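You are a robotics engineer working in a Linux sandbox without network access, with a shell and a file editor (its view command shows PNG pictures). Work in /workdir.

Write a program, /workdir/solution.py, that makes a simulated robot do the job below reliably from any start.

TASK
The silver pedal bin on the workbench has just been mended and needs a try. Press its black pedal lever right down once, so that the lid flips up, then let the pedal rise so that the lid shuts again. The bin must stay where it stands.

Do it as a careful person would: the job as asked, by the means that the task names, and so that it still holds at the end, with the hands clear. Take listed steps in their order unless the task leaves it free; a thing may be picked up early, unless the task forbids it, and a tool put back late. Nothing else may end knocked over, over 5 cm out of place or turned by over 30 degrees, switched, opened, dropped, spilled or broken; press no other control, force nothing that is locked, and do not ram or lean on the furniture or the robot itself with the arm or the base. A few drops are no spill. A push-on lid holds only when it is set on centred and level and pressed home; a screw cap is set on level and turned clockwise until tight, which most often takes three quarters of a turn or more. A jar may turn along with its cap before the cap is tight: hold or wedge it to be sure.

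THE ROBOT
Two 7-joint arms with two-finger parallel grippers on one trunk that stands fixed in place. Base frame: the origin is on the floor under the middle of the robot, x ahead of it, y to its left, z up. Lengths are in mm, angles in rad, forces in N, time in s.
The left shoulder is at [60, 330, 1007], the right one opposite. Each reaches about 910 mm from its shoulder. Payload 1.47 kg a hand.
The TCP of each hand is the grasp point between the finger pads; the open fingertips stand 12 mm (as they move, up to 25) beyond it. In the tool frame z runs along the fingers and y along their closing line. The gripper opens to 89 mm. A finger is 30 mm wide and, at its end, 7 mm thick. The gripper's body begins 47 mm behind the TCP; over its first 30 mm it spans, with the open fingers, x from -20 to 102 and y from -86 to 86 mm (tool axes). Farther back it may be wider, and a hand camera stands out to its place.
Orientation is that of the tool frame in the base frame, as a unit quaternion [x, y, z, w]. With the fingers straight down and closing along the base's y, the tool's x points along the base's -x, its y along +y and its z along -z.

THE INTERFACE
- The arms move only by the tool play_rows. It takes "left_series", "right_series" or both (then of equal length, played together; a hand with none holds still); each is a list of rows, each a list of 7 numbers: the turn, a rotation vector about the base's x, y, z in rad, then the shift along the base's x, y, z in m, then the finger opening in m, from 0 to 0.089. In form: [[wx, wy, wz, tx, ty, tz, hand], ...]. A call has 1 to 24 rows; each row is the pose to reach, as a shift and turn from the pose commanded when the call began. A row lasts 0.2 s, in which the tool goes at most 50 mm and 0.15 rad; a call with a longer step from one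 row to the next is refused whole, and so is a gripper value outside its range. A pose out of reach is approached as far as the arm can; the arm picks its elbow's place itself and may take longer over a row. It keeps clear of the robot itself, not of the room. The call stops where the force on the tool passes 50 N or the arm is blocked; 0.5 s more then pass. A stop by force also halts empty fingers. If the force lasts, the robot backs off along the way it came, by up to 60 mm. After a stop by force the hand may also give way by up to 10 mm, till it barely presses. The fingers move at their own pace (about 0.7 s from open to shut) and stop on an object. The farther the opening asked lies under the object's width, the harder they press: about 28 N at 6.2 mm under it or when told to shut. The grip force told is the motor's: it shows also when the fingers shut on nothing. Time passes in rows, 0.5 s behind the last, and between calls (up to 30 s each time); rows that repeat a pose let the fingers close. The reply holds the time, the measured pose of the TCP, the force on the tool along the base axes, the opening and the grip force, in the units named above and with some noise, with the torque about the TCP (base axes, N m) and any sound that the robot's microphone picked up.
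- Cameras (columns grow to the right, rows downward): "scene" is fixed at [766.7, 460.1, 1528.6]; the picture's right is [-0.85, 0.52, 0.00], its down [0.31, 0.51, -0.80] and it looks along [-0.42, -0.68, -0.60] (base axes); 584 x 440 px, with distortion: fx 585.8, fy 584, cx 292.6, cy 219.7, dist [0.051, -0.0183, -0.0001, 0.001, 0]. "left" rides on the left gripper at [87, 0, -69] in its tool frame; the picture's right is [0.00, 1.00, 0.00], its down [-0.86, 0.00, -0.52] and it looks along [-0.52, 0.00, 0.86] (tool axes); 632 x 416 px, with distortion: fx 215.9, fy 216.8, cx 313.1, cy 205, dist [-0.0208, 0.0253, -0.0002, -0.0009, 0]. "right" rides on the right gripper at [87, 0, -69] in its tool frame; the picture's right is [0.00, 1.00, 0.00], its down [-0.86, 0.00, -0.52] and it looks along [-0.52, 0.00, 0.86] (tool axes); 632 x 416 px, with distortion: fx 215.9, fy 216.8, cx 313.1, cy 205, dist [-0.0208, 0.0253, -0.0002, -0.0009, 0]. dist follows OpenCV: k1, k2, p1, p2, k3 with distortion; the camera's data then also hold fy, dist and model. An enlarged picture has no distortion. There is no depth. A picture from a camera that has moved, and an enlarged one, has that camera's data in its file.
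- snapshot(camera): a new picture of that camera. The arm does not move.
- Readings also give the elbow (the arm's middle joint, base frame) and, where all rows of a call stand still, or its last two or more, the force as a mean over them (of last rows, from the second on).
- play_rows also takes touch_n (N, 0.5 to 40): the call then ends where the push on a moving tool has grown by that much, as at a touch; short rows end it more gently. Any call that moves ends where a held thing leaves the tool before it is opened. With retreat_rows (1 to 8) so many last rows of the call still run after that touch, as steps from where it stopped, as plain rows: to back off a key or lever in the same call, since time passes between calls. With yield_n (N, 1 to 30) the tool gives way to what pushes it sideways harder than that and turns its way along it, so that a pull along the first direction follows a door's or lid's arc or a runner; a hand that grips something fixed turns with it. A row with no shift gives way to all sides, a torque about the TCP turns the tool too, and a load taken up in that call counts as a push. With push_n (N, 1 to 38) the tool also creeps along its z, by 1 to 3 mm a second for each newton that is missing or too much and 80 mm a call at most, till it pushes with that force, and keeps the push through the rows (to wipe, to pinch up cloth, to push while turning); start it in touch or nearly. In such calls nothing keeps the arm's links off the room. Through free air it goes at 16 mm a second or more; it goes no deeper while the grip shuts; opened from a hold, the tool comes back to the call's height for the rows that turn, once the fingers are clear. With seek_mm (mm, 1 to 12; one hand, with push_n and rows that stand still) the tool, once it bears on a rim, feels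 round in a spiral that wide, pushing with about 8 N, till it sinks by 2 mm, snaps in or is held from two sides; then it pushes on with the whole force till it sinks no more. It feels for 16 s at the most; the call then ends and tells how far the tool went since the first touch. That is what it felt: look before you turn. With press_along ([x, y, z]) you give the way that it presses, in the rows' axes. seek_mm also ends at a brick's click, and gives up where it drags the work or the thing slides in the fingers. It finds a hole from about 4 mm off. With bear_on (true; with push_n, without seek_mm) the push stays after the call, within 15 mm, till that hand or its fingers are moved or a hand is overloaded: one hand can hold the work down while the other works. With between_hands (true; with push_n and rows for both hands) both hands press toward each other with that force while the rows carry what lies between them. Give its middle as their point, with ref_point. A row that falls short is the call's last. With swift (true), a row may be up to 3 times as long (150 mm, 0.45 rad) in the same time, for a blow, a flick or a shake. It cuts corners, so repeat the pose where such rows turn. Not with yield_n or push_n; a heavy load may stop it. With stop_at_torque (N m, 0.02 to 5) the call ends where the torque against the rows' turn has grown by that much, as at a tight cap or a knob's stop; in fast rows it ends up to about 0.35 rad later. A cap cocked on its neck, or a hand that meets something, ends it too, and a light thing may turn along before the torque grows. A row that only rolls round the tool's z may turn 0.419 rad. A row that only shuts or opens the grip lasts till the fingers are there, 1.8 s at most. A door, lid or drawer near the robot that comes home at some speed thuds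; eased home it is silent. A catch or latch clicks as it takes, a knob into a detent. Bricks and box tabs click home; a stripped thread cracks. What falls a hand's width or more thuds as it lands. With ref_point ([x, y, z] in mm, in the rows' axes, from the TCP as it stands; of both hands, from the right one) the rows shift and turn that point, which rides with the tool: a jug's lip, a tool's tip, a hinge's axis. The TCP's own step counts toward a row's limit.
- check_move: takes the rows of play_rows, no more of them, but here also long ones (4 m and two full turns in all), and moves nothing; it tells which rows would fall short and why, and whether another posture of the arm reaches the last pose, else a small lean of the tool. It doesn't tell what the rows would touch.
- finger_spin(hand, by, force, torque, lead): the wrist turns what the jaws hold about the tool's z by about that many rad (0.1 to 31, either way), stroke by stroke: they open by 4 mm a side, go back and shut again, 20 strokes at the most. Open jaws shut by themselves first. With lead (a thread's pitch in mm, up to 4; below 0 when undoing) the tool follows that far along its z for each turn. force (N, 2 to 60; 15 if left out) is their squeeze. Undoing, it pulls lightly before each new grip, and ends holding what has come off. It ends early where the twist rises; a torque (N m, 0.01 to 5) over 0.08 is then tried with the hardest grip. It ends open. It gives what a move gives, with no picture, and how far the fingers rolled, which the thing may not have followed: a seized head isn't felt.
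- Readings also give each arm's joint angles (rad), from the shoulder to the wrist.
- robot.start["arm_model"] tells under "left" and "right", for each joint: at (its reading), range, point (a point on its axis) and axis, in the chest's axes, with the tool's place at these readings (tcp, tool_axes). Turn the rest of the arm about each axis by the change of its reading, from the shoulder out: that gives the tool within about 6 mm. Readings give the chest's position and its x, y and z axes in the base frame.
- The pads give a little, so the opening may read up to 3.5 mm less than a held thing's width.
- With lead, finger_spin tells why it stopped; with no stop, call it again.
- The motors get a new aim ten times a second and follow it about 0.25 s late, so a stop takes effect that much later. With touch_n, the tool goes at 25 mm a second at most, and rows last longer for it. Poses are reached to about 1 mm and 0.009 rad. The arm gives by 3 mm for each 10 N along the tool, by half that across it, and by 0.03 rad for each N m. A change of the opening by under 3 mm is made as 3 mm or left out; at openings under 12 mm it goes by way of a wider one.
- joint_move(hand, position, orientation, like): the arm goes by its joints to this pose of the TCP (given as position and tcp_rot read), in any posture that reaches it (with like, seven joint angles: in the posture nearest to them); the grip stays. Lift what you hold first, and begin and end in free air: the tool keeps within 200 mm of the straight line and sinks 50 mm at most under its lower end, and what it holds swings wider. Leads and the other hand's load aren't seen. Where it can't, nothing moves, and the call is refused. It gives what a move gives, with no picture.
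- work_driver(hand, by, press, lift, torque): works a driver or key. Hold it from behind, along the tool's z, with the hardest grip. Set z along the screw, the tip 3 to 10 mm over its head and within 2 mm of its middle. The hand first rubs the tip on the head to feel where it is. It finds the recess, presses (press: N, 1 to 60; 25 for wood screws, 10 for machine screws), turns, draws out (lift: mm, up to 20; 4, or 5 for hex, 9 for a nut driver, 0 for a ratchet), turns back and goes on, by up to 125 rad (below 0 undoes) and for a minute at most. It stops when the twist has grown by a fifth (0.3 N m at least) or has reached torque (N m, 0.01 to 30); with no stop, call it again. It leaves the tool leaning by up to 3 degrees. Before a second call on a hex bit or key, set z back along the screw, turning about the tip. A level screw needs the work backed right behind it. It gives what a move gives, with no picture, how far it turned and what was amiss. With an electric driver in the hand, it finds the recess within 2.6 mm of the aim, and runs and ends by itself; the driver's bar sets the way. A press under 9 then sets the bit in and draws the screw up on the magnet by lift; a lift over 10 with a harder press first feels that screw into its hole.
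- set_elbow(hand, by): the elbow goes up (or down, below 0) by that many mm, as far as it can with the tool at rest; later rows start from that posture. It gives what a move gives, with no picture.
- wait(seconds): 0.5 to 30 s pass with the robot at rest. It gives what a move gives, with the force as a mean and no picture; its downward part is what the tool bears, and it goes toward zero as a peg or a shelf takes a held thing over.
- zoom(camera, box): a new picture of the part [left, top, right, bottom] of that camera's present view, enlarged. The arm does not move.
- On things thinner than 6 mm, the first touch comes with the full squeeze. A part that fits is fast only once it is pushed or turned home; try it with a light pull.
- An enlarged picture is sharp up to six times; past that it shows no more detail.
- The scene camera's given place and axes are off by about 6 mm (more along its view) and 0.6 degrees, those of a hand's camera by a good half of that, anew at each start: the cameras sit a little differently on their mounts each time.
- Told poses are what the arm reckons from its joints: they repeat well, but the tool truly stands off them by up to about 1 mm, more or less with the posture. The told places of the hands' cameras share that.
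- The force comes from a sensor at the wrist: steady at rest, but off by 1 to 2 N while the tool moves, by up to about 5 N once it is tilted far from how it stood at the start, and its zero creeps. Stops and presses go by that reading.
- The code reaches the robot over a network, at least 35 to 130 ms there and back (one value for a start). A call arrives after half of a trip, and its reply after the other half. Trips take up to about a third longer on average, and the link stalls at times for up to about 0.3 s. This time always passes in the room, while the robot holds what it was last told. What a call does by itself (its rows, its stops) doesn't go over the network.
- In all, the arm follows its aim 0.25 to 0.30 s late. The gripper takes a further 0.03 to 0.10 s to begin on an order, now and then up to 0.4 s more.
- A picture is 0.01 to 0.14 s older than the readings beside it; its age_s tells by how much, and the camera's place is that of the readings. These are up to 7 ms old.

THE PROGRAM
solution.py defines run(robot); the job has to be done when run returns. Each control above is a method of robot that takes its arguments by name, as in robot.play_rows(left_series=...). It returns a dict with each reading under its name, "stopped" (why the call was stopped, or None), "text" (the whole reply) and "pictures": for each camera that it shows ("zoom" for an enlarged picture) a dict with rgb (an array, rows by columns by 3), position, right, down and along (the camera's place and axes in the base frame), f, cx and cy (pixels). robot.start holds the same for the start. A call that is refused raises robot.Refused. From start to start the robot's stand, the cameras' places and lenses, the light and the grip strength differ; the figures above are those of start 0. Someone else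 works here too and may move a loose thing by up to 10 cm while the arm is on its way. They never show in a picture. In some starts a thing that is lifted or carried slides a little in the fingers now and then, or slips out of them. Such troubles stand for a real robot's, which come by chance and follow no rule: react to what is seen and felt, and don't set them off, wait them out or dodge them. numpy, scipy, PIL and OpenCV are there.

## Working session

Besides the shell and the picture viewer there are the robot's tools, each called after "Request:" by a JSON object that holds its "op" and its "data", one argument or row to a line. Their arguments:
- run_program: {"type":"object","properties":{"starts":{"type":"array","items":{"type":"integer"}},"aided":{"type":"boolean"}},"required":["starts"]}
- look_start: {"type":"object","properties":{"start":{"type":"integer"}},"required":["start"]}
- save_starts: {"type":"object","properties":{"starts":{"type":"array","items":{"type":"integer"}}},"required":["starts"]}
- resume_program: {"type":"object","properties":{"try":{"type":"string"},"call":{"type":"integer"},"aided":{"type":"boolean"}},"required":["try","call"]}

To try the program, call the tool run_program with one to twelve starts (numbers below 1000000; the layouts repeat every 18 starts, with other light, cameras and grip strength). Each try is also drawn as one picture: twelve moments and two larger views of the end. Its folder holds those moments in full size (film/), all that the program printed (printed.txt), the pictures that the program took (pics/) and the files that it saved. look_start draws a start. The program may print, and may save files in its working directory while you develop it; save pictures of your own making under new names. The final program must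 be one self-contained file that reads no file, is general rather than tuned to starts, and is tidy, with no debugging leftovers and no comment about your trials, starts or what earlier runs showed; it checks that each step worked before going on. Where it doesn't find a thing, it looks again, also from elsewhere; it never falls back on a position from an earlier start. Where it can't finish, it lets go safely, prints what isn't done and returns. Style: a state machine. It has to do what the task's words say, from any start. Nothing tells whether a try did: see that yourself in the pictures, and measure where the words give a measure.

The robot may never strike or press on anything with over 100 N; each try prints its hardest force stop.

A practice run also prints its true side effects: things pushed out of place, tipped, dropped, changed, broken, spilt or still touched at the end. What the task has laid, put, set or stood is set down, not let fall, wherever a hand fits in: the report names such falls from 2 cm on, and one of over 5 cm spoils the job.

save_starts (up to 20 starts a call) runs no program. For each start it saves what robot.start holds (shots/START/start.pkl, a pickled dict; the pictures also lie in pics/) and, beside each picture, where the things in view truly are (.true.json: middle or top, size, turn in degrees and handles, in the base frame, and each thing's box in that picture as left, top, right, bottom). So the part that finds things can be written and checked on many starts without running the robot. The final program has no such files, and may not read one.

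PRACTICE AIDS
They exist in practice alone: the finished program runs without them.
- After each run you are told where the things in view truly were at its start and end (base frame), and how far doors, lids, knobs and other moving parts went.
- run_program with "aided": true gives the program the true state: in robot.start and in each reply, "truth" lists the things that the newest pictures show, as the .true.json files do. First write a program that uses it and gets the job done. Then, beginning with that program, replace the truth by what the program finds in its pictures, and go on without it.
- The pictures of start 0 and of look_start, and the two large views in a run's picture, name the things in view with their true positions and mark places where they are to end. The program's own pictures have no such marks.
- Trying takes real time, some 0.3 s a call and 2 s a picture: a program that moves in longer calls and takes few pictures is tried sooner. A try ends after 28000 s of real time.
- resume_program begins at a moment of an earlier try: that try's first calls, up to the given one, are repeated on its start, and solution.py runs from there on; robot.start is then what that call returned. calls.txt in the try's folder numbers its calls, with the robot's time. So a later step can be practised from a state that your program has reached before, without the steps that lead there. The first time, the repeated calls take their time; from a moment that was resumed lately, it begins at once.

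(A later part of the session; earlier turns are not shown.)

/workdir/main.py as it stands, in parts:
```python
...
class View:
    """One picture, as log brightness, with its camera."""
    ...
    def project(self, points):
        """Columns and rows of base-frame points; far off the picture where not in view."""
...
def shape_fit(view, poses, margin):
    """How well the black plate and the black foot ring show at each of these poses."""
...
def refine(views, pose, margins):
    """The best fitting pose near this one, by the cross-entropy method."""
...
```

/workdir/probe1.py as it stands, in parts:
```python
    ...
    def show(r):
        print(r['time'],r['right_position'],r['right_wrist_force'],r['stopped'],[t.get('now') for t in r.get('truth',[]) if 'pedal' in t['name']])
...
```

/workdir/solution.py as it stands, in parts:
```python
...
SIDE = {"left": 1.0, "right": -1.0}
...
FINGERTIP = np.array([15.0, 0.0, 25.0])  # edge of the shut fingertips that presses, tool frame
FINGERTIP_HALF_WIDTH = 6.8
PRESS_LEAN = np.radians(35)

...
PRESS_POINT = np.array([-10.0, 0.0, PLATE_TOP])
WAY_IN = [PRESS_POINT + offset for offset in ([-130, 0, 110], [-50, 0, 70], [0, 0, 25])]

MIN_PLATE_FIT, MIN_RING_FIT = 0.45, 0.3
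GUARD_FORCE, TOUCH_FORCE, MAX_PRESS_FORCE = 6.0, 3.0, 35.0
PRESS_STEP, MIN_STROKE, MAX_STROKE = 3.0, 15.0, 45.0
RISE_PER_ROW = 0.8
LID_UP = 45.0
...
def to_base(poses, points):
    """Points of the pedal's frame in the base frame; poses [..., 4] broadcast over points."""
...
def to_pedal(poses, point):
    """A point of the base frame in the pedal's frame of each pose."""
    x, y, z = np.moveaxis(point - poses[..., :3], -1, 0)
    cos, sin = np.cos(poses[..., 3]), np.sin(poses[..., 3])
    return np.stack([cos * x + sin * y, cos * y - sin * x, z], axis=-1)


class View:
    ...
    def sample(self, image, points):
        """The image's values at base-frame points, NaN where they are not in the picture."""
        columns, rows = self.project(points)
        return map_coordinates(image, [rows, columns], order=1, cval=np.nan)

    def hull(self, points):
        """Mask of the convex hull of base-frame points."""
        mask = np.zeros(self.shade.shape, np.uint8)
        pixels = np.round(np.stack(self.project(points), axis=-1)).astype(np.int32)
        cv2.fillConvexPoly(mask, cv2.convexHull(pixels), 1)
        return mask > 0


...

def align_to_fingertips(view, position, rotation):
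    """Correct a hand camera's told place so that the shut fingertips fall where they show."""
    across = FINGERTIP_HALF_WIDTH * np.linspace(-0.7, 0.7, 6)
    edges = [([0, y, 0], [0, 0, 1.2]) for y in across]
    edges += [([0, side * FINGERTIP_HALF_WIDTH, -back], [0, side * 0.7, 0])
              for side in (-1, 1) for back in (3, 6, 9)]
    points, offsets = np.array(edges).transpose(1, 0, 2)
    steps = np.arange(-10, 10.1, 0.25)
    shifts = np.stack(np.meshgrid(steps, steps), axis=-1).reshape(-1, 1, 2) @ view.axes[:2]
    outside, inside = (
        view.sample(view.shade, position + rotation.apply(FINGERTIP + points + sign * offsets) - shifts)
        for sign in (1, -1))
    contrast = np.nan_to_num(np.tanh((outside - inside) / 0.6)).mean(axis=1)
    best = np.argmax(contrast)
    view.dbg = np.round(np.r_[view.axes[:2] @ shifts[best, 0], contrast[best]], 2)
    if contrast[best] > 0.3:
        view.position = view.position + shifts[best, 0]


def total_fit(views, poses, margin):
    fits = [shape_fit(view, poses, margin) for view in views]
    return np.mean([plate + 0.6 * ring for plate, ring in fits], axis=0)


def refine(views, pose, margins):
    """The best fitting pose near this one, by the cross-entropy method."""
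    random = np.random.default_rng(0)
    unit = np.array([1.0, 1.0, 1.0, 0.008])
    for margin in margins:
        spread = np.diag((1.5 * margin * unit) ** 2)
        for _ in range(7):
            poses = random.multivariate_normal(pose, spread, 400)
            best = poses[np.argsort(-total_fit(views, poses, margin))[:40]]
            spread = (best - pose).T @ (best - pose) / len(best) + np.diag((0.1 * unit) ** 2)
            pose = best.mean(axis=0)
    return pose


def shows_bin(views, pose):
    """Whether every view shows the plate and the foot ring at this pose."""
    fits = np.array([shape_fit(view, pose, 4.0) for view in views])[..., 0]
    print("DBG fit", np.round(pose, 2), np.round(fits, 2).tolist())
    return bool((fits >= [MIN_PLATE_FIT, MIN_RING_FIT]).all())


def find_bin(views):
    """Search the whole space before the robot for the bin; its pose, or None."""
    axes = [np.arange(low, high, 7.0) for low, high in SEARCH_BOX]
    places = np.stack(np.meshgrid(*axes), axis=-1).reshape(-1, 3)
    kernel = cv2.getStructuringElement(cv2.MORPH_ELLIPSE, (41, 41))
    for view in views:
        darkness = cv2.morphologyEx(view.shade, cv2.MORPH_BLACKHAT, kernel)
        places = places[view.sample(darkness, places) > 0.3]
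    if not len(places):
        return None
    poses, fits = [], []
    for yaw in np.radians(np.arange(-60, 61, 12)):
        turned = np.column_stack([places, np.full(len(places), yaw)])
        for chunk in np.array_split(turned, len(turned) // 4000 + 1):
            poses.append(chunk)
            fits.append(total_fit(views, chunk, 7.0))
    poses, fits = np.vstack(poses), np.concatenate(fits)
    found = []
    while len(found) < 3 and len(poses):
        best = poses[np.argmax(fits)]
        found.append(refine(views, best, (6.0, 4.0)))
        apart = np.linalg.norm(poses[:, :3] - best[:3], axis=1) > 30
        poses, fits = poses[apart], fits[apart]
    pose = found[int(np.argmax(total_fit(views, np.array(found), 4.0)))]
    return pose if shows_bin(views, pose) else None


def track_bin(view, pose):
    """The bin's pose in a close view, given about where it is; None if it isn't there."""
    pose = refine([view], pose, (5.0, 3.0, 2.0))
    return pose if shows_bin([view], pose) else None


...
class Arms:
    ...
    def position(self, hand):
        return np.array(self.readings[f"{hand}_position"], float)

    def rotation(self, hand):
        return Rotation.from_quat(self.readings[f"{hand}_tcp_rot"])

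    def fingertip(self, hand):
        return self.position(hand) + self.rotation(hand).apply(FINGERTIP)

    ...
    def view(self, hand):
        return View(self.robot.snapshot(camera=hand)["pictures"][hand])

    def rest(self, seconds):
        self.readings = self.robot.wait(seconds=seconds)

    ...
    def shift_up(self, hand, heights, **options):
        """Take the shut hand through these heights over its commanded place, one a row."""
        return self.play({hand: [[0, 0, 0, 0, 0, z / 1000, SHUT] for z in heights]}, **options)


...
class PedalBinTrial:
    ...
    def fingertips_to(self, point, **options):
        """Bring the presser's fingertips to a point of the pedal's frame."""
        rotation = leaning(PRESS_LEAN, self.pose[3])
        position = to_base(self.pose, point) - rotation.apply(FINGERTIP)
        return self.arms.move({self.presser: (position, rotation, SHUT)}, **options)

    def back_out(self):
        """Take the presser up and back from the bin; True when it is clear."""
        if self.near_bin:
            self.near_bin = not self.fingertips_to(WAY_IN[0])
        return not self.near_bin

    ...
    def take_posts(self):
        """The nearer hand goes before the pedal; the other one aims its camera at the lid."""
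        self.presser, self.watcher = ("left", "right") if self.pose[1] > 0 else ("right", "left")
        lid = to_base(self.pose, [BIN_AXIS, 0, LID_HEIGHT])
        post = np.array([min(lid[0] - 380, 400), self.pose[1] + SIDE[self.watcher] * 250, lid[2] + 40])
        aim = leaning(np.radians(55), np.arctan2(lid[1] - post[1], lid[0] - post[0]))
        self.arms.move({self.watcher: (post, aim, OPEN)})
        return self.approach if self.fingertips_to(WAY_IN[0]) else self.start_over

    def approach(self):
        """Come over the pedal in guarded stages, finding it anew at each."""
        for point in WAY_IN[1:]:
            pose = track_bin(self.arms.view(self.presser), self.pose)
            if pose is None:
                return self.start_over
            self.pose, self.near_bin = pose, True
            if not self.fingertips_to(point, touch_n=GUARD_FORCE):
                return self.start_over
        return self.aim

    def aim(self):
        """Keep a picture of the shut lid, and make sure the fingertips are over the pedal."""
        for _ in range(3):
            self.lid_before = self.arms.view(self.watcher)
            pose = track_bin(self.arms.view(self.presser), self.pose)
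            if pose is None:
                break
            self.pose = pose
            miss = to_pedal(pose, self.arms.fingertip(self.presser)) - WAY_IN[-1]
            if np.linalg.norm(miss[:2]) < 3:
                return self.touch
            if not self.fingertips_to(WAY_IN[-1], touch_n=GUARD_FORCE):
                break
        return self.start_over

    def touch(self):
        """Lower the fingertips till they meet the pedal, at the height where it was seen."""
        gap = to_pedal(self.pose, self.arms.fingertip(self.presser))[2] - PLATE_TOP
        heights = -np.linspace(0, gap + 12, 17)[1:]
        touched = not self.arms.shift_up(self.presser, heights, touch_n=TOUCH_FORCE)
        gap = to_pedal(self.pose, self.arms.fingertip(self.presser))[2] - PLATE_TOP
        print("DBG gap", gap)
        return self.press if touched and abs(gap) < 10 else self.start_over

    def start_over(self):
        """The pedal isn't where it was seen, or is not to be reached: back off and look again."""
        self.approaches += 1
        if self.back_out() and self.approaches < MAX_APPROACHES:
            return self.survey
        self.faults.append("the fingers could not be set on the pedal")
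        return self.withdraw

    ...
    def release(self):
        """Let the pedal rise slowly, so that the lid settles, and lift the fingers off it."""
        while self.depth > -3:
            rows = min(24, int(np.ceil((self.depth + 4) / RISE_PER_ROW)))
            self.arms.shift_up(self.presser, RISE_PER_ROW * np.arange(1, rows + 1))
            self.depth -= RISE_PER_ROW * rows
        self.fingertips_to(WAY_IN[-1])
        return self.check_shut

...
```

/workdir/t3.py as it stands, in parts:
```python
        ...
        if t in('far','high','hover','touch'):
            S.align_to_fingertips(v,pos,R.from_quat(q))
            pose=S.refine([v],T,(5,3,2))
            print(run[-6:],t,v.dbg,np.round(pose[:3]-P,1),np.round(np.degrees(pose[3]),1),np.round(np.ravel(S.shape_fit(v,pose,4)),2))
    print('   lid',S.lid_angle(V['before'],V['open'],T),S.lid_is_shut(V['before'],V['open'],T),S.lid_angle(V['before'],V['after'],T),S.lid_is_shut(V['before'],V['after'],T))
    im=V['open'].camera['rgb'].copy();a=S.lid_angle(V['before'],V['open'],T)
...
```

View /workdir/pics/a.png

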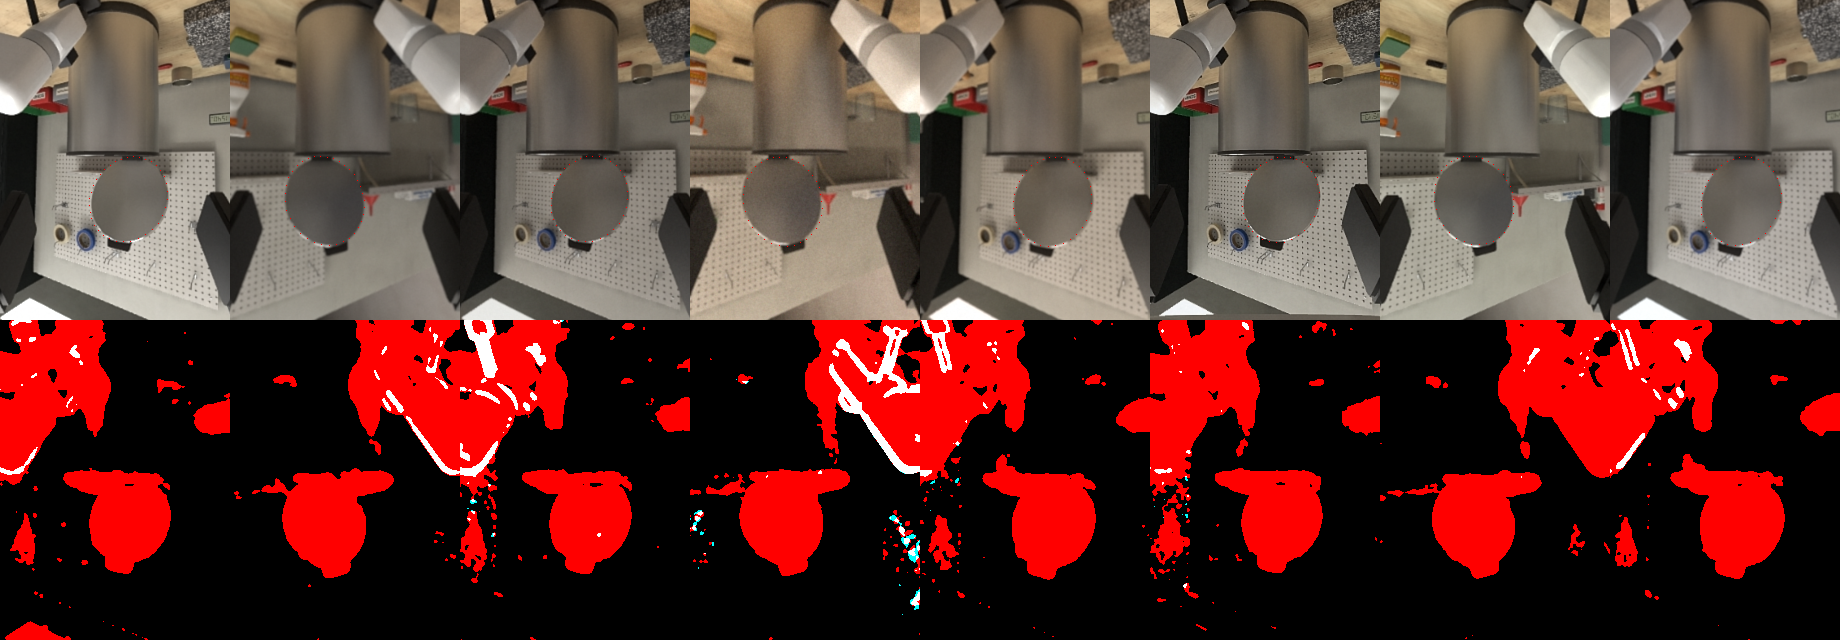

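```bash
cd /workdir; cat > t4.py <<'E'
import pickle,time,glob,numpy as np,solution as S,cv2
from scipy.spatial.transform import Rotation as R
from PIL import Image
out=[]
for run in sorted(glob.glob('runs/006_*')):
    P,log=pickle.load(open(f'{run}/log.pkl','rb'));T=np.r_[P,0]
    sv=[S.View(p) for t,c,p,pos,q in log if t=='survey']
    pose=S.refine(sv,T,(6,4));print(run,'survey err',np.round(pose[:3]-P,1),np.round(np.degrees(pose[3]),1),np.round([np.ravel(S.shape_fit(v,pose,4)) for v in sv],2).tolist())
    for t,c,p,pos,q in log:
        if t=='hover':
            v=S.View(p);r=R.from_quat(q)
            e=S.refine([v],T,(5,3,2))[:3]-P
            print('    cam in tool',np.round(r.inv().apply(v.position-pos),1),'shift',np.round(v.axes@-e,1))
            # rectify onto the tool plane x=15 with the camera moved by the pedal's fit error
            v.position=v.position-e
            y,z=np.meshgrid(np.arange(-45,45,.2),np.arange(40,-50,-.2))
            X=pos+r.apply(np.c_[np.full(y.size,15),y.ravel(),z.ravel()])
            u,w=v.project(X)
            im=cv2.remap(p['rgb'],u.reshape(y.shape).astype('f4'),w.reshape(y.shape).astype('f4'),cv2.INTER_CUBIC)
            im=(255*(im/255.)**.5).astype(np.uint8)
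            for zz in range(30,-50,-10):
                for yy in range(-40,41,10): cv2.circle(im,(int((yy+45)*5),int((40-zz)*5)),1,(255,0,0) if zz else (0,255,0),-1)
            out.append(im)
Image.fromarray(np.vstack([np.hstack(out[:4]),np.hstack(out[4:])])).save('pics/a.png')
E
python3 t4.py
```

```text
runs/006_start0 survey err [1.8 1.8 0.5] -1.1 [[0.56, 0.93], [0.53, 0.87]]
    cam in tool [ 86.5  -0.  -69.8] shift [ 1.6 -3.4 -6.1]
runs/006_start1 survey err [-4.2  0.   2.4] -0.5 [[0.59, 0.9], [0.46, 0.89]]
    cam in tool [ 86.1  -0.3 -68.9] shift [ 2.5  0.  -0.8]
runs/006_start3 survey err [2.  2.6 3.2] -0.8 [[0.26, 0.86], [0.58, 0.88]]
    cam in tool [ 85.8  -0.  -69.7] shift [ 0.8 -5.1 -5.3]
runs/006_start4 survey err [ 4.1 -4.4 -2.9] -0.1 [[0.6, 0.9], [0.61, 0.88]]
    cam in tool [ 86.3   0.2 -69. ] shift [  0.1  -0.5 -11. ]
runs/006_start5 survey err [0.2 2.4 1.2] -0.7 [[0.62, 0.94], [0.64, 0.94]]
    cam in tool [ 86.3  -0.4 -70.3] shift [ 2.1 -4.4  2.7]
runs/006_start6 survey err [-4.7  5.8  4.1] -1.0 [[0.61, 0.92], [0.57, 0.89]]
    cam in tool [ 85.9   0.3 -69.7] shift [-3.6 -5.6  2.7]
runs/006_start7 survey err [4.6 1.7 5.3] 1.0 [[0.36, 0.66], [0.61, 0.89]]
    cam in tool [ 86.1  -0.2 -68.9] shift [ 2.2 -0.4 -0.8]
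runs/006_start8 survey err [-1.8 -1.9 -0.4] 0.5 [[0.51, 0.87], [0.52, 0.9]]
    cam in tool [ 86.5   0.3 -70. ] shift [  0.5  -0.  -10. ]
```

View /workdir/pics/a.png

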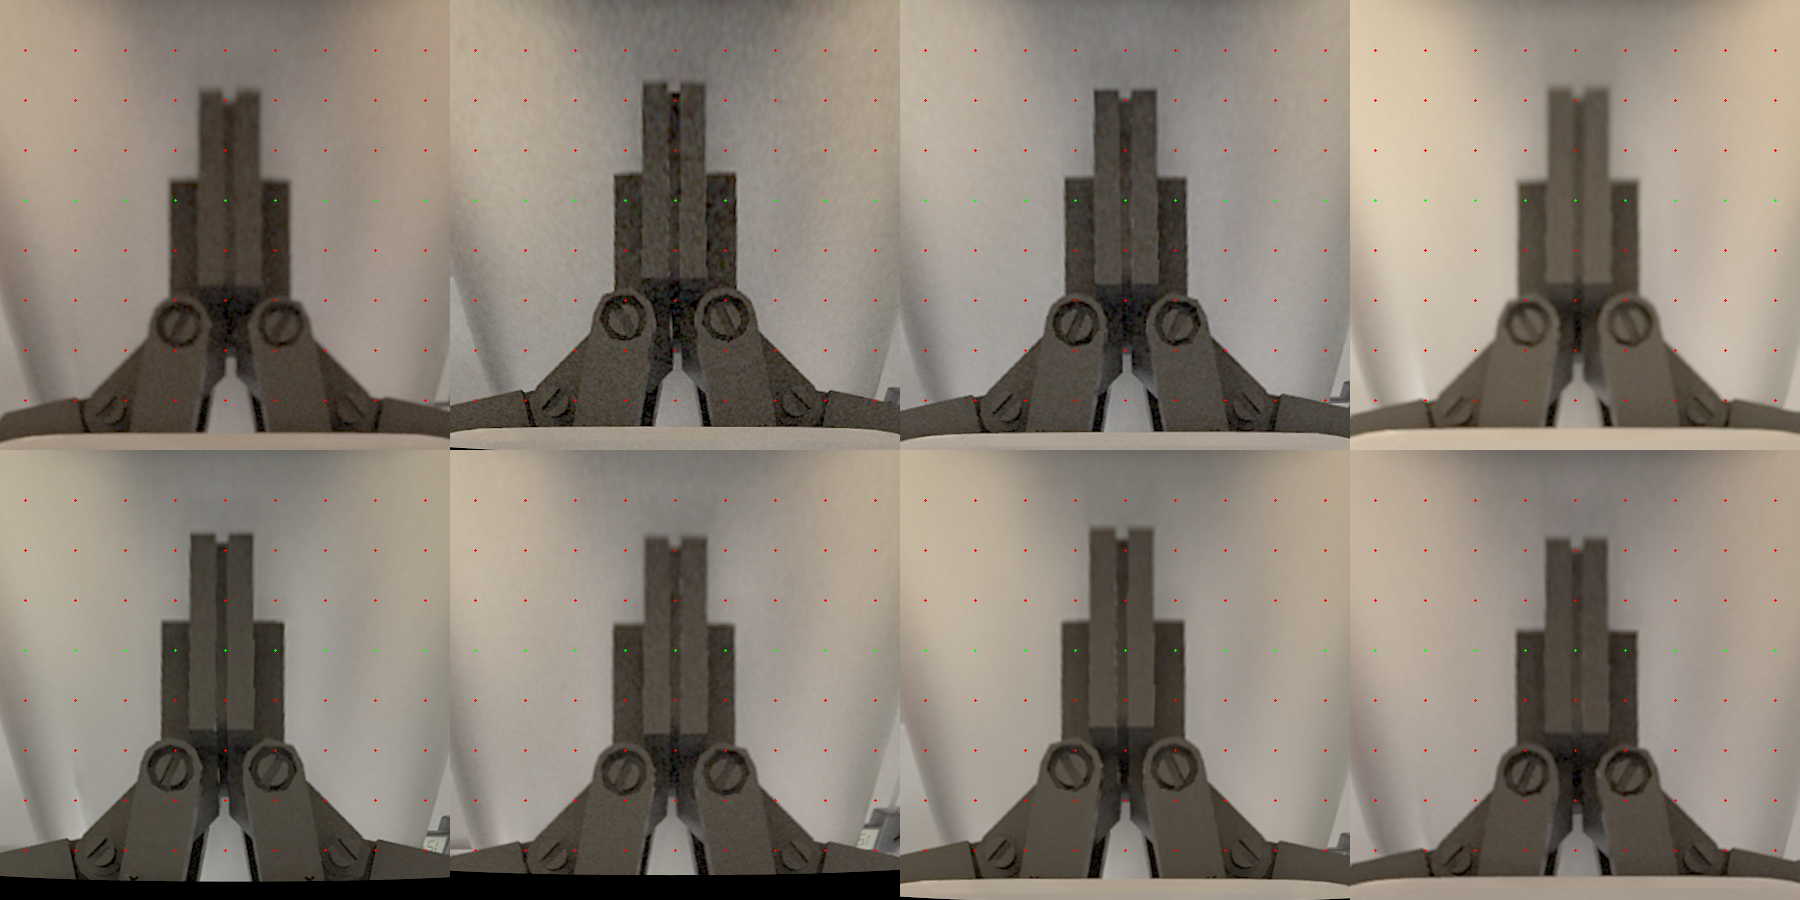

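```bash
cd /workdir; python3 - <<'E'
import re
s=open('solution.py').read()
a=s.index('def align_to_fingertips');b=s.index('def total_fit(')
s=s[:a]+s[b:]
s=s.replace("FINGERTIP_HALF_WIDTH = 6.8\n","""# Outline of one shut finger as its camera sees it: (y, z) to (y, z) in the tool's plane x = 15.
FINGER_OUTLINE = [((1.8, 22.7), (5.5, 22.7)), ((6.3, 21.0), (6.3, 7.0)), ((7.8, 4.6), (11.3, 4.6)),
                  ((12.1, 3.0), (12.1, -16.0)), ((18.5, -29.5), (26.0, -37.0))]
""")
a=s.index('def refine(');b=s.index('def shows_bin')
s=s[:a]+'''def maximise(score, guess, unit, margins):
    """Cross-entropy search near the guess for the best score(candidates, margin), coarse to fine."""
    random = np.random.default_rng(0)
    unit = np.asarray(unit, float)
    for margin in margins:
        spread = np.diag((1.5 * margin * unit) ** 2)
        for _ in range(7):
            candidates = random.multivariate_normal(guess, spread, 400)
            best = candidates[np.argsort(-score(candidates, margin))[:40]]
            spread = (best - guess).T @ (best - guess) / len(best) + np.diag((0.1 * unit) ** 2)
            guess = best.mean(axis=0)
    return guess


def refine(views, pose, margins):
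    """The best fitting pose of the bin near this one."""
    return maximise(lambda poses, margin: total_fit(views, poses, margin),
                    pose, (1, 1, 1, 0.008), margins)


def align_to_fingers(view, position, rotation):
    """Correct a hand camera's told place, so that the shut fingers fall where they show."""
    points, normals = [], []
    for start, end in np.array(FINGER_OUTLINE):
        along = (end - start) / np.linalg.norm(end - start)
        for side in (-1, 1):
            points += [[FINGERTIP[0], side * y, z] for y, z in np.linspace(start, end, 4)]
            normals += [[0, -side * along[1], along[0]]] * 4
    points, normals = position + rotation.apply(points), rotation.apply(normals)

    def fit(shifts, margin):
        outside, inside = (view.sample(view.shade, points + sign * margin * normals - shifts[:, None])
                           for sign in (1, -1))
        return np.nan_to_num(np.tanh(outside - inside)).mean(axis=1)

    shift = maximise(fit, np.zeros(3), (1, 1, 1), (4.0, 2.0, 0.8))
    view.dbg = np.round(np.r_[view.axes @ shift, fit(shift[None], 2.0)], 2)
    if fit(shift[None], 2.0)[0] > MIN_FINGER_FIT:
        view.position = view.position + shift


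'''+s[b:]
s=s.replace("MIN_PLATE_FIT, MIN_RING_FIT = 0.45, 0.3","MIN_PLATE_FIT, MIN_RING_FIT, MIN_FINGER_FIT = 0.3, 0.6, 0.4")
open('solution.py','w').write(s)
t=open('t3.py').read().replace('align_to_fingertips','align_to_fingers')
t=t[:t.index("    print('   lid'")]
open('t3.py','w').write(t)
E
python3 t3.py
```

```text
start0 far [ 1.02 -4.34 -8.03  0.86] [ 1.1 -0.8 -2.7] -0.2 [0.49 0.92]
start0 high [ 0.33 -4.6  -7.97  0.84] [-2.4 -0.9 -0.7] -0.2 [0.58 0.97]
start0 hover [ 0.71 -4.33 -8.02  0.86] [-2.1 -0.8 -0.1] 0.0 [0.61 0.96]
start0 touch [ 0.47 -4.17 -6.94  0.82] [-2.3 -0.9  0.5] -0.0 [0.45 0.96]
start1 far [ 2.4   0.7  -1.2   0.85] [ 4.8 -0.2 -3.2] -0.1 [0.52 0.96]
start1 high [ 2.24  0.7  -1.3   0.86] [-0.6  0.1  1. ] -0.3 [0.58 0.9 ]
start1 hover [ 2.67  0.55 -1.74  0.84] [-0.7  0.2  0.9] -0.3 [0.6  0.81]
start1 touch [ 2.44  0.88 -1.3   0.79] [-0.2  0.   1.2] -0.0 [0.46 0.96]
start3 far [ 0.72 -5.47 -7.29  0.86] [ 3.6 -1.8 -3.9] -0.2 [0.51 0.98]
start3 high [ 0.59 -5.28 -6.77  0.85] [-2.1 -0.   0.5] -0.5 [0.56 0.95]
start3 hover [ 0.76 -5.52 -6.96  0.86] [-1.7 -0.1  0.3] -0.3 [0.55 0.96]
start3 touch [ 0.73 -5.31 -6.69  0.84] [-2.7 -0.5  1.6] -0.2 [0.4  0.96]
start4 far [ -0.15  -0.72 -11.54   0.84] [ 3.5 -0.3 -3.3] -0.3 [0.49 0.96]
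start4 high [ -0.3   -0.73 -11.16   0.84] [-2.2 -0.1  1.4] -0.2 [0.59 0.95]
start4 hover [ -0.45  -0.8  -10.98   0.82] [-0.1 -0.6 -0.2] -0.0 [0.56 0.96]
start4 touch [ -0.35  -0.64 -10.37   0.75] [-0.5 -0.1  0.6] -0.1 [0.39 0.97]
start5 far [ 2.64 -3.85  0.35  0.86] [ 3.1  0.3 -1.9] -0.1 [0.51 0.96]
start5 high [ 2.49 -3.78  0.37  0.86] [-2.1  1.3  1.4] -0.4 [0.57 0.9 ]
start5 hover [ 2.82 -4.03  0.71  0.87] [-1.6  0.7  1.1] -0.4 [0.59 0.91]
start5 touch [ 2.43 -3.71  0.52  0.83] [-2.3  0.5  2.1] -0.1 [0.44 0.96]
start6 far [-3.01 -5.78  0.63  0.86] [ 2.3  0.4 -2.5] 0.1 [0.5  0.96]
start6 high [-3.06 -5.61  1.08  0.86] [-1.8  0.4  0.2] 0.1 [0.57 0.96]
start6 hover [-3.46 -5.76  0.55  0.86] [-2.   0.1  0.7] 0.1 [0.61 0.96]
start6 touch [-3.09 -5.74  0.41  0.84] [-3.4 -0.1  2.1] 0.2 [0.45 0.93]
start7 far [ 2.56  0.46 -0.43  0.86] [ 5.3  0.  -3.2] -0.1 [0.52 0.97]
start7 high [ 2.76  0.64 -0.62  0.85] [0.5 0.8 0.1] -0.1 [0.58 0.95]
start7 hover [ 2.75  0.7  -0.69  0.84] [0.5 0.6 1. ] 0.3 [0.57 0.94]
start7 touch [ 2.7   0.41 -0.41  0.78] [0.2 0.6 1.4] 0.1 [0.41 0.96]
start8 far [  0.15   0.07 -10.3    0.85] [ 4.4 -1.5 -3.9] -0.3 [0.51 0.96]
start8 high [  0.36  -0.25 -10.18   0.85] [-0.5 -0.4 -0.8] -0.4 [0.55 0.97]
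start8 hover [  0.25  -0.36 -10.31   0.85] [-0.4 -0.3 -0.2] -0.2 [0.56 0.97]
start8 touch [  0.35   0.03 -10.13   0.8 ] [-0.4 -0.2  0.6] -0.2 [0.41 0.98]
```

```bash
cd /workdir; python3 - <<'E'
s=open('solution.py').read()
def rep(a,b):
    global s
    assert s.count(a)==1,(a,s.count(a))
    s=s.replace(a,b)
rep('''        places = places[view.sample(darkness, places) > 0.3]
''','''        places = places[view.sample(darkness, places) > 0.3]
        before = np.fmax(*(view.sample(view.shade, places + [-50, y, 0]) for y in (-40, 40)))
        places = places[before - view.sample(view.shade, places) > 0.5]
''')
rep('''    pose = found[int(np.argmax(total_fit(views, np.array(found), 4.0)))]
    return pose if shows_bin(views, pose) else None
''','''    pose = found[int(np.argmax(total_fit(views, np.array(found), 4.0)))]
    return pose if all(shows_bin(view, pose, 6.0) for view in views) else None
''')
a=s.index('def shows_bin');b=s.index('def find_bin')
s=s[:a]+'''def shows_bin(view, pose, margin):
    """Whether the view shows both the plate and the foot ring at this pose."""
    plate, ring = shape_fit(view, pose, margin)
    print("DBG fit", np.round(pose, 2).tolist(), np.round([plate[0], ring[0]], 2), getattr(view, "dbg", ""))
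    return bool(plate[0] > MIN_PLATE_FIT and ring[0] > MIN_RING_FIT)


'''+s[b:]
rep("return pose if shows_bin([view], pose) else None","return pose if shows_bin(view, pose, 4.0) else None")
rep('''    def rest(self''','''    def close_view(self, hand):
        """A picture from a shut hand, its camera's place corrected by the fingers in it."""
        view = self.view(hand)
        align_to_fingers(view, self.position(hand), self.rotation(hand))
        return view

    def rest(self''')
rep('''    def back_out(self):''','''    def look_at_pedal(self):
        """The bin's pose as the presser's camera shows it now; None if it has gone."""
        return track_bin(self.arms.close_view(self.presser), self.pose)

    def miss(self, pose, point):
        """How far the presser's fingertips are from a point of the pedal's frame, by axis."""
        return to_pedal(pose, self.arms.fingertip(self.presser)) - point

    def back_out(self):''')
s=s.replace("pose = track_bin(self.arms.view(self.presser), self.pose)","pose = self.look_at_pedal()")
rep('''            miss = to_pedal(pose, self.arms.fingertip(self.presser)) - WAY_IN[-1]
            if np.linalg.norm(miss[:2]) < 3:''','''            if np.linalg.norm(self.miss(pose, WAY_IN[-1])[:2]) < 3:''')
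a=s.index('    def touch(');b=s.index('    def start_over')
s=s[:a]+'''    def touch(self):
        """Lower the fingertips till they meet something, and see that it is the pedal."""
        gap = self.miss(self.pose, PRESS_POINT)[2]
        heights = -np.linspace(0, gap + 10, 17)[1:]
        if self.arms.shift_up(self.presser, heights, touch_n=TOUCH_FORCE):
            return self.start_over
        pose = self.look_at_pedal()
        print("DBG miss", None if pose is None else self.miss(pose, PRESS_POINT))
        if pose is None or (np.abs(self.miss(pose, PRESS_POINT)) > ON_PEDAL).any():
            return self.start_over
        return self.press

'''+s[b:]
rep("WAY_IN = [PRESS_POINT + offset for offset in ([-130, 0, 110], [-50, 0, 70], [0, 0, 25])]",
"WAY_IN = [PRESS_POINT + offset for offset in ([-130, 0, 110], [-45, 0, 85], [0, 0, 25])]\nON_PEDAL = np.array([7.0, 12.0, 7.0])  # how far they may be off the press point")
rep("post = np.array([min(lid[0] - 380, 400), self.pose[1] + SIDE[self.watcher] * 250, lid[2] + 40])",
"post = np.array([np.clip(lid[0] - 380, 300, 400),\n                         self.pose[1] + SIDE[self.watcher] * 250, lid[2] + 40])")
a=s.index('        while self.depth > -3:');b=s.index('        self.fingertips_to(WAY_IN[-1])\n')
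s=s[:a]+'''        while self.depth > 0.1:
            step = RISE_PER_ROW if self.depth > SETTLE_DEPTH + 0.1 else SETTLE_PER_ROW
            way = self.depth - SETTLE_DEPTH if step == RISE_PER_ROW else self.depth
            way = min(way, 24 * step)
            rows = min(24, int(np.ceil(way / step)))
            self.arms.shift_up(self.presser, np.linspace(0, way, rows + 1)[1:])
            self.depth -= way
'''+s[b:]
rep("RISE_PER_ROW = 0.8","RISE_PER_ROW, SETTLE_PER_ROW, SETTLE_DEPTH = 1.0, 0.2, 16.0")
open('solution.py','w').write(s)
E
cat > t5.py <<'E'
import pickle,time,glob,numpy as np,solution as S,cv2
from scipy.spatial.transform import Rotation as R
rng=np.random.default_rng(1)
for run in sorted(glob.glob('runs/006_*')):
    P,log=pickle.load(open(f'{run}/log.pkl','rb'));T=np.r_[P,0]
    ps=[p for t,c,p,pos,q in log if t=='survey']
    t=time.time();pose=S.find_bin([S.View(p) for p in ps]);print(run,'ERR',np.round(pose-T,2),round(time.time()-t,1))
    # same pictures, world turned and shifted
    yaw=rng.uniform(-.8,.8);r=R.from_euler('z',yaw);d=np.r_[rng.uniform(-90,90,2),rng.uniform(-100,100)]
    q=[dict(p,position=r.apply(p['position']-P)+P+d,right=r.apply(p['right']),down=r.apply(p['down']),along=r.apply(p['along'])) for p in ps]
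    pose=S.find_bin([S.View(p) for p in q]);print('   moved ERR',round(yaw,2),None if pose is None else np.round(pose-T-np.r_[d,yaw],2))
    # bin painted out
    q=[]
    for p in ps:
        v=S.View(p);m=v.hull(S.to_base(T,np.array([[x,y,z] for x in(-40,280) for y in(-135,135) for z in(-45,20)])))
        q.append(dict(p,rgb=cv2.inpaint(p['rgb'],m.astype('u1'),3,cv2.INPAINT_TELEA)))
    print('   none:',S.find_bin([S.View(p) for p in q]))
E
python3 t5.py
```

```text
DBG fit [656.78, -28.19, 939.46, -0.02] [0.6  0.94] 
DBG fit [656.78, -28.19, 939.46, -0.02] [0.6  0.89] 
runs/006_start0 ERR [ 1.78  1.81  0.46 -0.02] 4.1
DBG fit [737.82, -92.21, 1029.2, -0.0] [0.6  0.94] 
DBG fit [737.82, -92.21, 1029.2, -0.0] [0.6  0.89] 
   moved ERR 0.02 [ 1.74  1.84  0.47 -0.02]
DBG fit [770.36, 257.54, 945.66, -0.05] [0.68 0.49] 
   none: None
DBG fit [600.84, 20.04, 941.42, -0.01] [0.6  0.92] 
DBG fit [600.84, 20.04, 941.42, -0.01] [0.59 0.94] 
runs/006_start1 ERR [-4.16  0.04  2.42 -0.01] 4.2
DBG fit [587.23, 80.26, 923.25, -0.31] [0.6  0.92] 
DBG fit [587.23, 80.26, 923.25, -0.31] [0.58 0.94] 
   moved ERR -0.3 [-3.97  1.27  2.42 -0.01]
DBG fit [908.29, -421.64, 952.32, 0.24] [0.45 0.53] 
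   none: None
DBG fit [657.22, -26.96, 942.08, -0.02] [0.31 0.97] 
DBG fit [657.22, -26.96, 942.08, -0.02] [0.63 0.89] 
runs/006_start3 ERR [ 2.22  3.04  3.08 -0.02] 4.1
DBG fit [572.3, 19.01, 949.5, 0.06] [0.31 0.97] 
DBG fit [572.3, 19.01, 949.5, 0.06] [0.63 0.89] 
   moved ERR 0.08 [ 2.34  3.38  2.87 -0.02]
DBG fit [731.33, 227.94, 966.98, 0.1] [0.49 0.43] 
   none: None
DBG fit [609.13, 15.6, 936.12, -0.0] [0.64 0.92] 
DBG fit [609.13, 15.6, 936.12, -0.0] [0.65 0.9 ] 
runs/006_start4 ERR [ 4.13 -4.4  -2.88 -0.  ] 4.1
DBG fit [659.71, -20.78, 926.81, -0.27] [0.64 0.92] 
DBG fit [659.71, -20.78, 926.81, -0.27] [0.65 0.9 ] 
   moved ERR -0.27 [ 2.79 -5.36 -2.89 -0.  ]
DBG fit [921.33, -431.32, 943.91, 0.25] [0.53 0.44] 
   none: None
DBG fit [555.23, -27.62, 940.29, -0.01] [0.64 0.96] 
DBG fit [555.23, -27.62, 940.29, -0.01] [0.68 0.97] 
runs/006_start5 ERR [ 0.23  2.38  1.29 -0.01] 3.8
DBG fit [539.04, -81.52, 892.77, -0.6] [0.64 0.96] 
DBG fit [539.04, -81.52, 892.77, -0.6] [0.68 0.97] 
   moved ERR -0.59 [ 1.48  1.86  1.31 -0.01]
DBG fit [721.73, -412.81, 1021.71, 0.12] [0.54 0.41] 
   none: None
DBG fit [650.3, -24.26, 943.11, -0.02] [0.63 0.92] 
DBG fit [650.3, -24.26, 943.11, -0.02] [0.62 0.91] 
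runs/006_start6 ERR [-4.7   5.74  4.11 -0.02] 4.3
DBG fit [608.89, -29.23, 1039.27, 0.38] [0.63 0.92] 
DBG fit [608.89, -29.23, 1039.27, 0.38] [0.62 0.91] 
   moved ERR 0.4 [-6.58  3.43  4.12 -0.02]
DBG fit [760.34, 259.18, 946.97, -0.06] [0.59 0.42] 
   none: None
DBG fit [609.58, 21.75, 944.38, 0.02] [0.36 0.77] 
DBG fit [609.58, 21.75, 944.38, 0.02] [0.64 0.92] 
runs/006_start7 ERR [4.58 1.75 5.38 0.02] 3.2
DBG fit [647.63, 31.75, 899.79, 0.76] [0.35 0.77] 
DBG fit [647.63, 31.75, 899.79, 0.76] [0.64 0.92] 
   moved ERR 0.74 [2.17 4.33 5.41 0.02]
DBG fit [914.59, -416.46, 952.85, 0.25] [0.42 0.47] 
   none: None
DBG fit [553.08, -31.91, 938.63, 0.01] [0.54 0.89] 
DBG fit [553.08, -31.91, 938.63, 0.01] [0.66 0.92] 
runs/006_start8 ERR [-1.92 -1.91 -0.37  0.01] 3.6
DBG fit [637.0, -27.76, 861.78, -0.53] [0.54 0.89] 
DBG fit [637.0, -27.76, 861.78, -0.53] [0.67 0.92] 
   moved ERR -0.54 [-2.59 -0.65 -0.39  0.01]
DBG fit [752.6, -440.91, 1002.55, 0.02] [0.55 0.4 ] 
   none: None
```

Request:
{"op": "run_program", "data": {
  "starts": [2,7]
}}

```text
start 2: the program ran to its end; ended at 77 s after 43 calls; force stops 0; side effects: none; picture: runs/007_start2/film.png
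truly, at the start (base frame, mm): pedal middle [555.0, -30.0, 939.0], turned to -0.0 degrees (shut 0.0, open 6.0); pedal bin lid middle [704.0, -30.0, 1263.0], turned to -0.0 degrees (shut 0.0, open 94.0); index card middle [540.0, -390.0, 901.0], turned -91.0 degrees; pedal bin middle [705.0, -30.0, 1072.0], turned -90.0 degrees
truly, at the end (base frame, mm): pedal middle [555.0, -30.0, 939.0], turned to -0.0 degrees (shut 0.0, open 6.0); pedal bin middle [705.0, -30.0, 1072.0], turned -90.0 degrees; pedal bin lid middle [704.0, -30.0, 1263.0], turned to -0.0 degrees (shut 0.0, open 94.0); index card middle [540.0, -390.0, 901.0], turned -91.0 degrees; middle workbench drawer middle [668.0, 170.0, 776.0], slid to 0.0 (shut 0.0, open 515.0)
truly, parts that move: pedal turns from 0 (shut) to 6 (open) degrees: -0 at the start, -0 to 6.5 on the way, -0 at the end; pedal bin lid turns from 0 (shut) to 94 (open) degrees: -0 at the start, -0 to 37.2 on the way, -0 at the end; middle workbench drawer slides from 0 (shut) to 515 (open) mm: 0 at the start, 0 to 0 on the way, 0 at the end
.2, 0.0])] None []
DBG fit [557.8, -28.59, 936.63, -0.01] [0.5  0.94] [-0.87 -2.93 -6.46  0.85]
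DBG 16.7 [([500.7, -28.6, 1055.8], [0.1, 0.1, 0.3])] None []
DBG fit [558.17, -26.96, 934.86, -0.02] [0.53 0.97] [-1.2  -2.58 -6.34  0.85]
DBG 21.1 [([546.0, -26.6, 994.1], [0.1, 0.1, 0.1])] None []
DBG fit [553.71, -29.04, 939.34, -0.0] [0.61 0.96] [-1.52 -2.74 -6.38  0.84]
DBG 23.0 [([541.7, -28.5, 998.7], [0.3, 0.1, 0.2])] None []
DBG fit [553.83, -28.99, 939.41, -0.0] [0.58 0.96] [-1.35 -2.75 -6.75  0.84]
DBG 26.8 [([541.5, -28.5, 972.6], [0.2, -0.1, 0.6])] stopped in row 14 (right hand): the force on the tool changed by as much as was asked; the commanded pose now lies on the row's line, as far along as the tool got []
DBG fit [552.74, -29.34, 940.48, -0.0] [0.42 0.96] [-1.17 -2.58 -6.42  0.8 ]
DBG miss [ 0.71229232  0.86747746 -1.96963519]
DBG 28.3 [([541.5, -28.4, 972.6], [-0.9, -1.1, 4.4])] None []
DBG 29.6 [([541.5, -28.5, 972.5], [-2.3, -2.6, 8.7])] None []
DBG 30.8 [([541.4, -28.5, 972.4], [-3.6, -3.6, 12.7])] None []
DBG 32.1 [([541.5, -28.6, 969.9], [-4.1, -3.6, 13.8])] None []
DBG 33.4 [([541.3, -28.5, 967.2], [-4.1, -3.6, 13.5])] None []
DBG 34.7 [([541.2, -28.6, 963.5], [-3.9, -3.7, 13.0])] None []
DBG 35.9 [([541.6, -28.3, 959.9], [-3.8, -3.3, 12.1])] None []
DBG 37.2 [([541.7, -28.5, 956.6], [-3.3, -2.8, 11.0])] None []
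DBG 38.5 [([541.8, -28.5, 951.8], [-2.6, -2.2, 9.4])] None ['heard: click']
DBG 39.8 [([541.9, -28.6, 948.3], [-2.3, -1.8, 7.9])] None []
DBG 41.0 [([542.3, -28.6, 944.8], [0.0, 0.1, 6.8])] None []
DBG 42.3 [([542.4, -28.4, 943.2], [-1.2, -0.8, 9.0])] None []
DBG 43.6 [([542.4, -28.4, 943.1], [-3.0, -2.4, 13.7])] None []
DBG 44.9 [([542.4, -28.4, 943.1], [-4.6, -3.8, 18.1])] None []
The pedal is at its stop, 30 mm down, under 17 N.
DBG lid 0.92 66
The lid is up, at about 66 degrees.
DBG 51.6 [([540.9, -28.9, 958.1], [-3.3, -2.5, 7.1])] None []
DBG 52.7 [([540.8, -28.9, 960.7], [-3.4, -2.6, 8.0])] None []
DBG 58.1 [([541.0, -28.8, 966.8], [-4.6, -2.1, 9.5])] None []
DBG 63.6 [([541.1, -28.9, 972.5], [-2.1, -1.9, 9.7])] None []
DBG 69.1 [([541.2, -28.8, 972.6], [0.0, 0.0, 3.6])] None []
DBG 71.3 [([541.1, -28.8, 972.6], [0.5, 0.3, 0.7])] None []
DBG 72.8 [([542.6, -29.1, 998.0], [0.4, 0.1, 0.1])] None []
DBG shut 1703 0.0
DBG fit [553.86, -28.51, 939.39, -0.01] [0.59 0.96] [-0.97 -2.68 -6.21  0.84]
DBG 77.1 [([411.0, -28.3, 1083.9], [0.2, 0.0, 0.1])] None []
Done: the pedal went right down once, the lid flipped up and shut again.

start 7: the program ran to its end; ended at 75 s after 40 calls; force stops 0; side effects: none; picture: runs/007_start7/film.png
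truly, at the start (base frame, mm): pedal middle [605.0, 20.0, 939.0], turned to -0.0 degrees (shut 0.0, open 6.0); index card middle [590.0, -340.0, 901.0], turned -91.0 degrees; pedal bin lid middle [754.0, 20.0, 1263.0], turned to -0.0 degrees (shut 0.0, open 94.0)
truly, at the end (base frame, mm): pedal middle [605.0, 20.0, 939.0], turned to -0.0 degrees (shut 0.0, open 6.0); pedal bin middle [755.0, 20.0, 1072.0], turned -90.0 degrees; pedal bin lid middle [754.0, 20.0, 1263.0], turned to -0.0 degrees (shut 0.0, open 94.0); middle workbench drawer middle [718.0, 220.0, 776.0], slid to 0.0 (shut 0.0, open 515.0)
truly, parts that move: pedal turns from 0 (shut) to 6 (open) degrees: -0 at the start, -0 to 6.5 on the way, -0 at the end; pedal bin lid turns from 0 (shut) to 94 (open) degrees: -0 at the start, -0 to 45.9 on the way, -0 at the end; middle workbench drawer slides from 0 (shut) to 515 (open) mm: 0 at the start, 0 to 0 on the way, 0 at the end
38, 0.02] [0.36 0.77] 
DBG fit [609.58, 21.75, 944.38, 0.02] [0.64 0.92] 
DBG 8.5 [([379.8, -228.5, 1294.5], [-0.4, -0.4, 0.6])] None []
DBG 11.6 [([467.6, 18.9, 1087.6], [0.2, -0.2, -0.2])] None []
DBG fit [610.56, 20.06, 935.11, -0.0] [0.49 0.95] [ 2.38  0.53 -0.49  0.85]
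DBG 16.6 [([553.6, 20.6, 1055.2], [0.1, -0.1, -0.3])] None []
DBG fit [608.37, 19.7, 936.26, 0.0] [0.52 0.95] [ 2.54  0.75 -1.09  0.85]
DBG 20.9 [([596.3, 19.5, 995.0], [0.1, -0.1, 0.1])] None []
DBG fit [605.73, 20.86, 939.98, -0.0] [0.58 0.95] [ 2.8   0.94 -0.59  0.85]
DBG 24.8 [([595.9, 19.3, 972.8], [0.0, -0.1, 0.7])] stopped in row 14 (left hand): the force on the tool changed by as much as was asked; the commanded pose now lies on the row's line, as far along as the tool got []
DBG fit [604.68, 20.38, 940.47, 0.0] [0.43 0.95] [ 2.4   0.69 -0.55  0.8 ]
DBG miss [ 3.22389086 -0.94204341 -1.75306865]
DBG 26.3 [([596.0, 19.2, 972.8], [-0.8, 0.7, 4.0])] None []
DBG 27.5 [([596.1, 19.2, 972.7], [-2.6, 1.9, 7.8])] None []
DBG 28.7 [([596.0, 19.2, 972.7], [-4.1, 3.2, 11.6])] None []
DBG 30.0 [([596.1, 19.2, 971.8], [-5.3, 3.8, 13.8])] None []
DBG 31.2 [([596.0, 19.3, 968.6], [-4.9, 3.5, 13.6])] None []
DBG 32.5 [([596.1, 19.2, 965.9], [-4.7, 3.3, 13.1])] None []
DBG 33.7 [([596.2, 19.2, 961.7], [-4.9, 3.4, 12.2])] None []
DBG 34.9 [([596.2, 19.1, 958.1], [-4.5, 3.1, 11.1])] None []
DBG 36.2 [([596.4, 19.0, 953.6], [-3.5, 2.4, 9.7])] None ['heard: click']
DBG 37.5 [([596.8, 19.2, 949.7], [-2.9, 1.8, 8.1])] None []
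DBG 38.7 [([596.8, 19.0, 946.3], [-1.2, 0.3, 6.8])] None []
DBG 39.9 [([596.9, 19.0, 944.3], [-1.9, 0.9, 8.5])] None []
DBG 41.2 [([596.8, 19.1, 944.3], [-2.1, 1.9, 12.0])] None []
DBG 42.4 [([596.8, 19.1, 944.2], [-3.6, 2.9, 16.0])] None []
The pedal is at its stop, 29 mm down, under 15 N.
DBG lid 0.89 70
The lid is up, at about 70 degrees.
DBG 49.1 [([595.6, 19.4, 959.9], [-3.6, 1.4, 7.2])] None []
DBG 50.2 [([595.6, 19.5, 962.5], [-3.7, 1.5, 8.3])] None []
DBG 55.6 [([595.5, 19.5, 968.1], [-4.2, 2.3, 9.6])] None []
DBG 61.0 [([595.7, 19.3, 972.9], [-3.7, 2.0, 8.9])] None []
DBG 66.5 [([595.8, 19.2, 973.0], [-1.6, 0.6, 3.9])] None []
DBG 68.8 [([596.4, 19.6, 973.0], [-0.1, -0.4, 0.5])] None []
DBG 70.2 [([593.6, 20.8, 999.0], [0.3, -0.2, -0.1])] None []
DBG shut 1736 0.0
DBG fit [605.99, 20.25, 939.66, 0.0] [0.58 0.95] [ 2.32  0.76 -0.75  0.85]
DBG 74.5 [([463.8, 20.5, 1084.3], [0.4, -0.2, -0.3])] None []
Done: the pedal went right down once, the lid flipped up and shut again.
```

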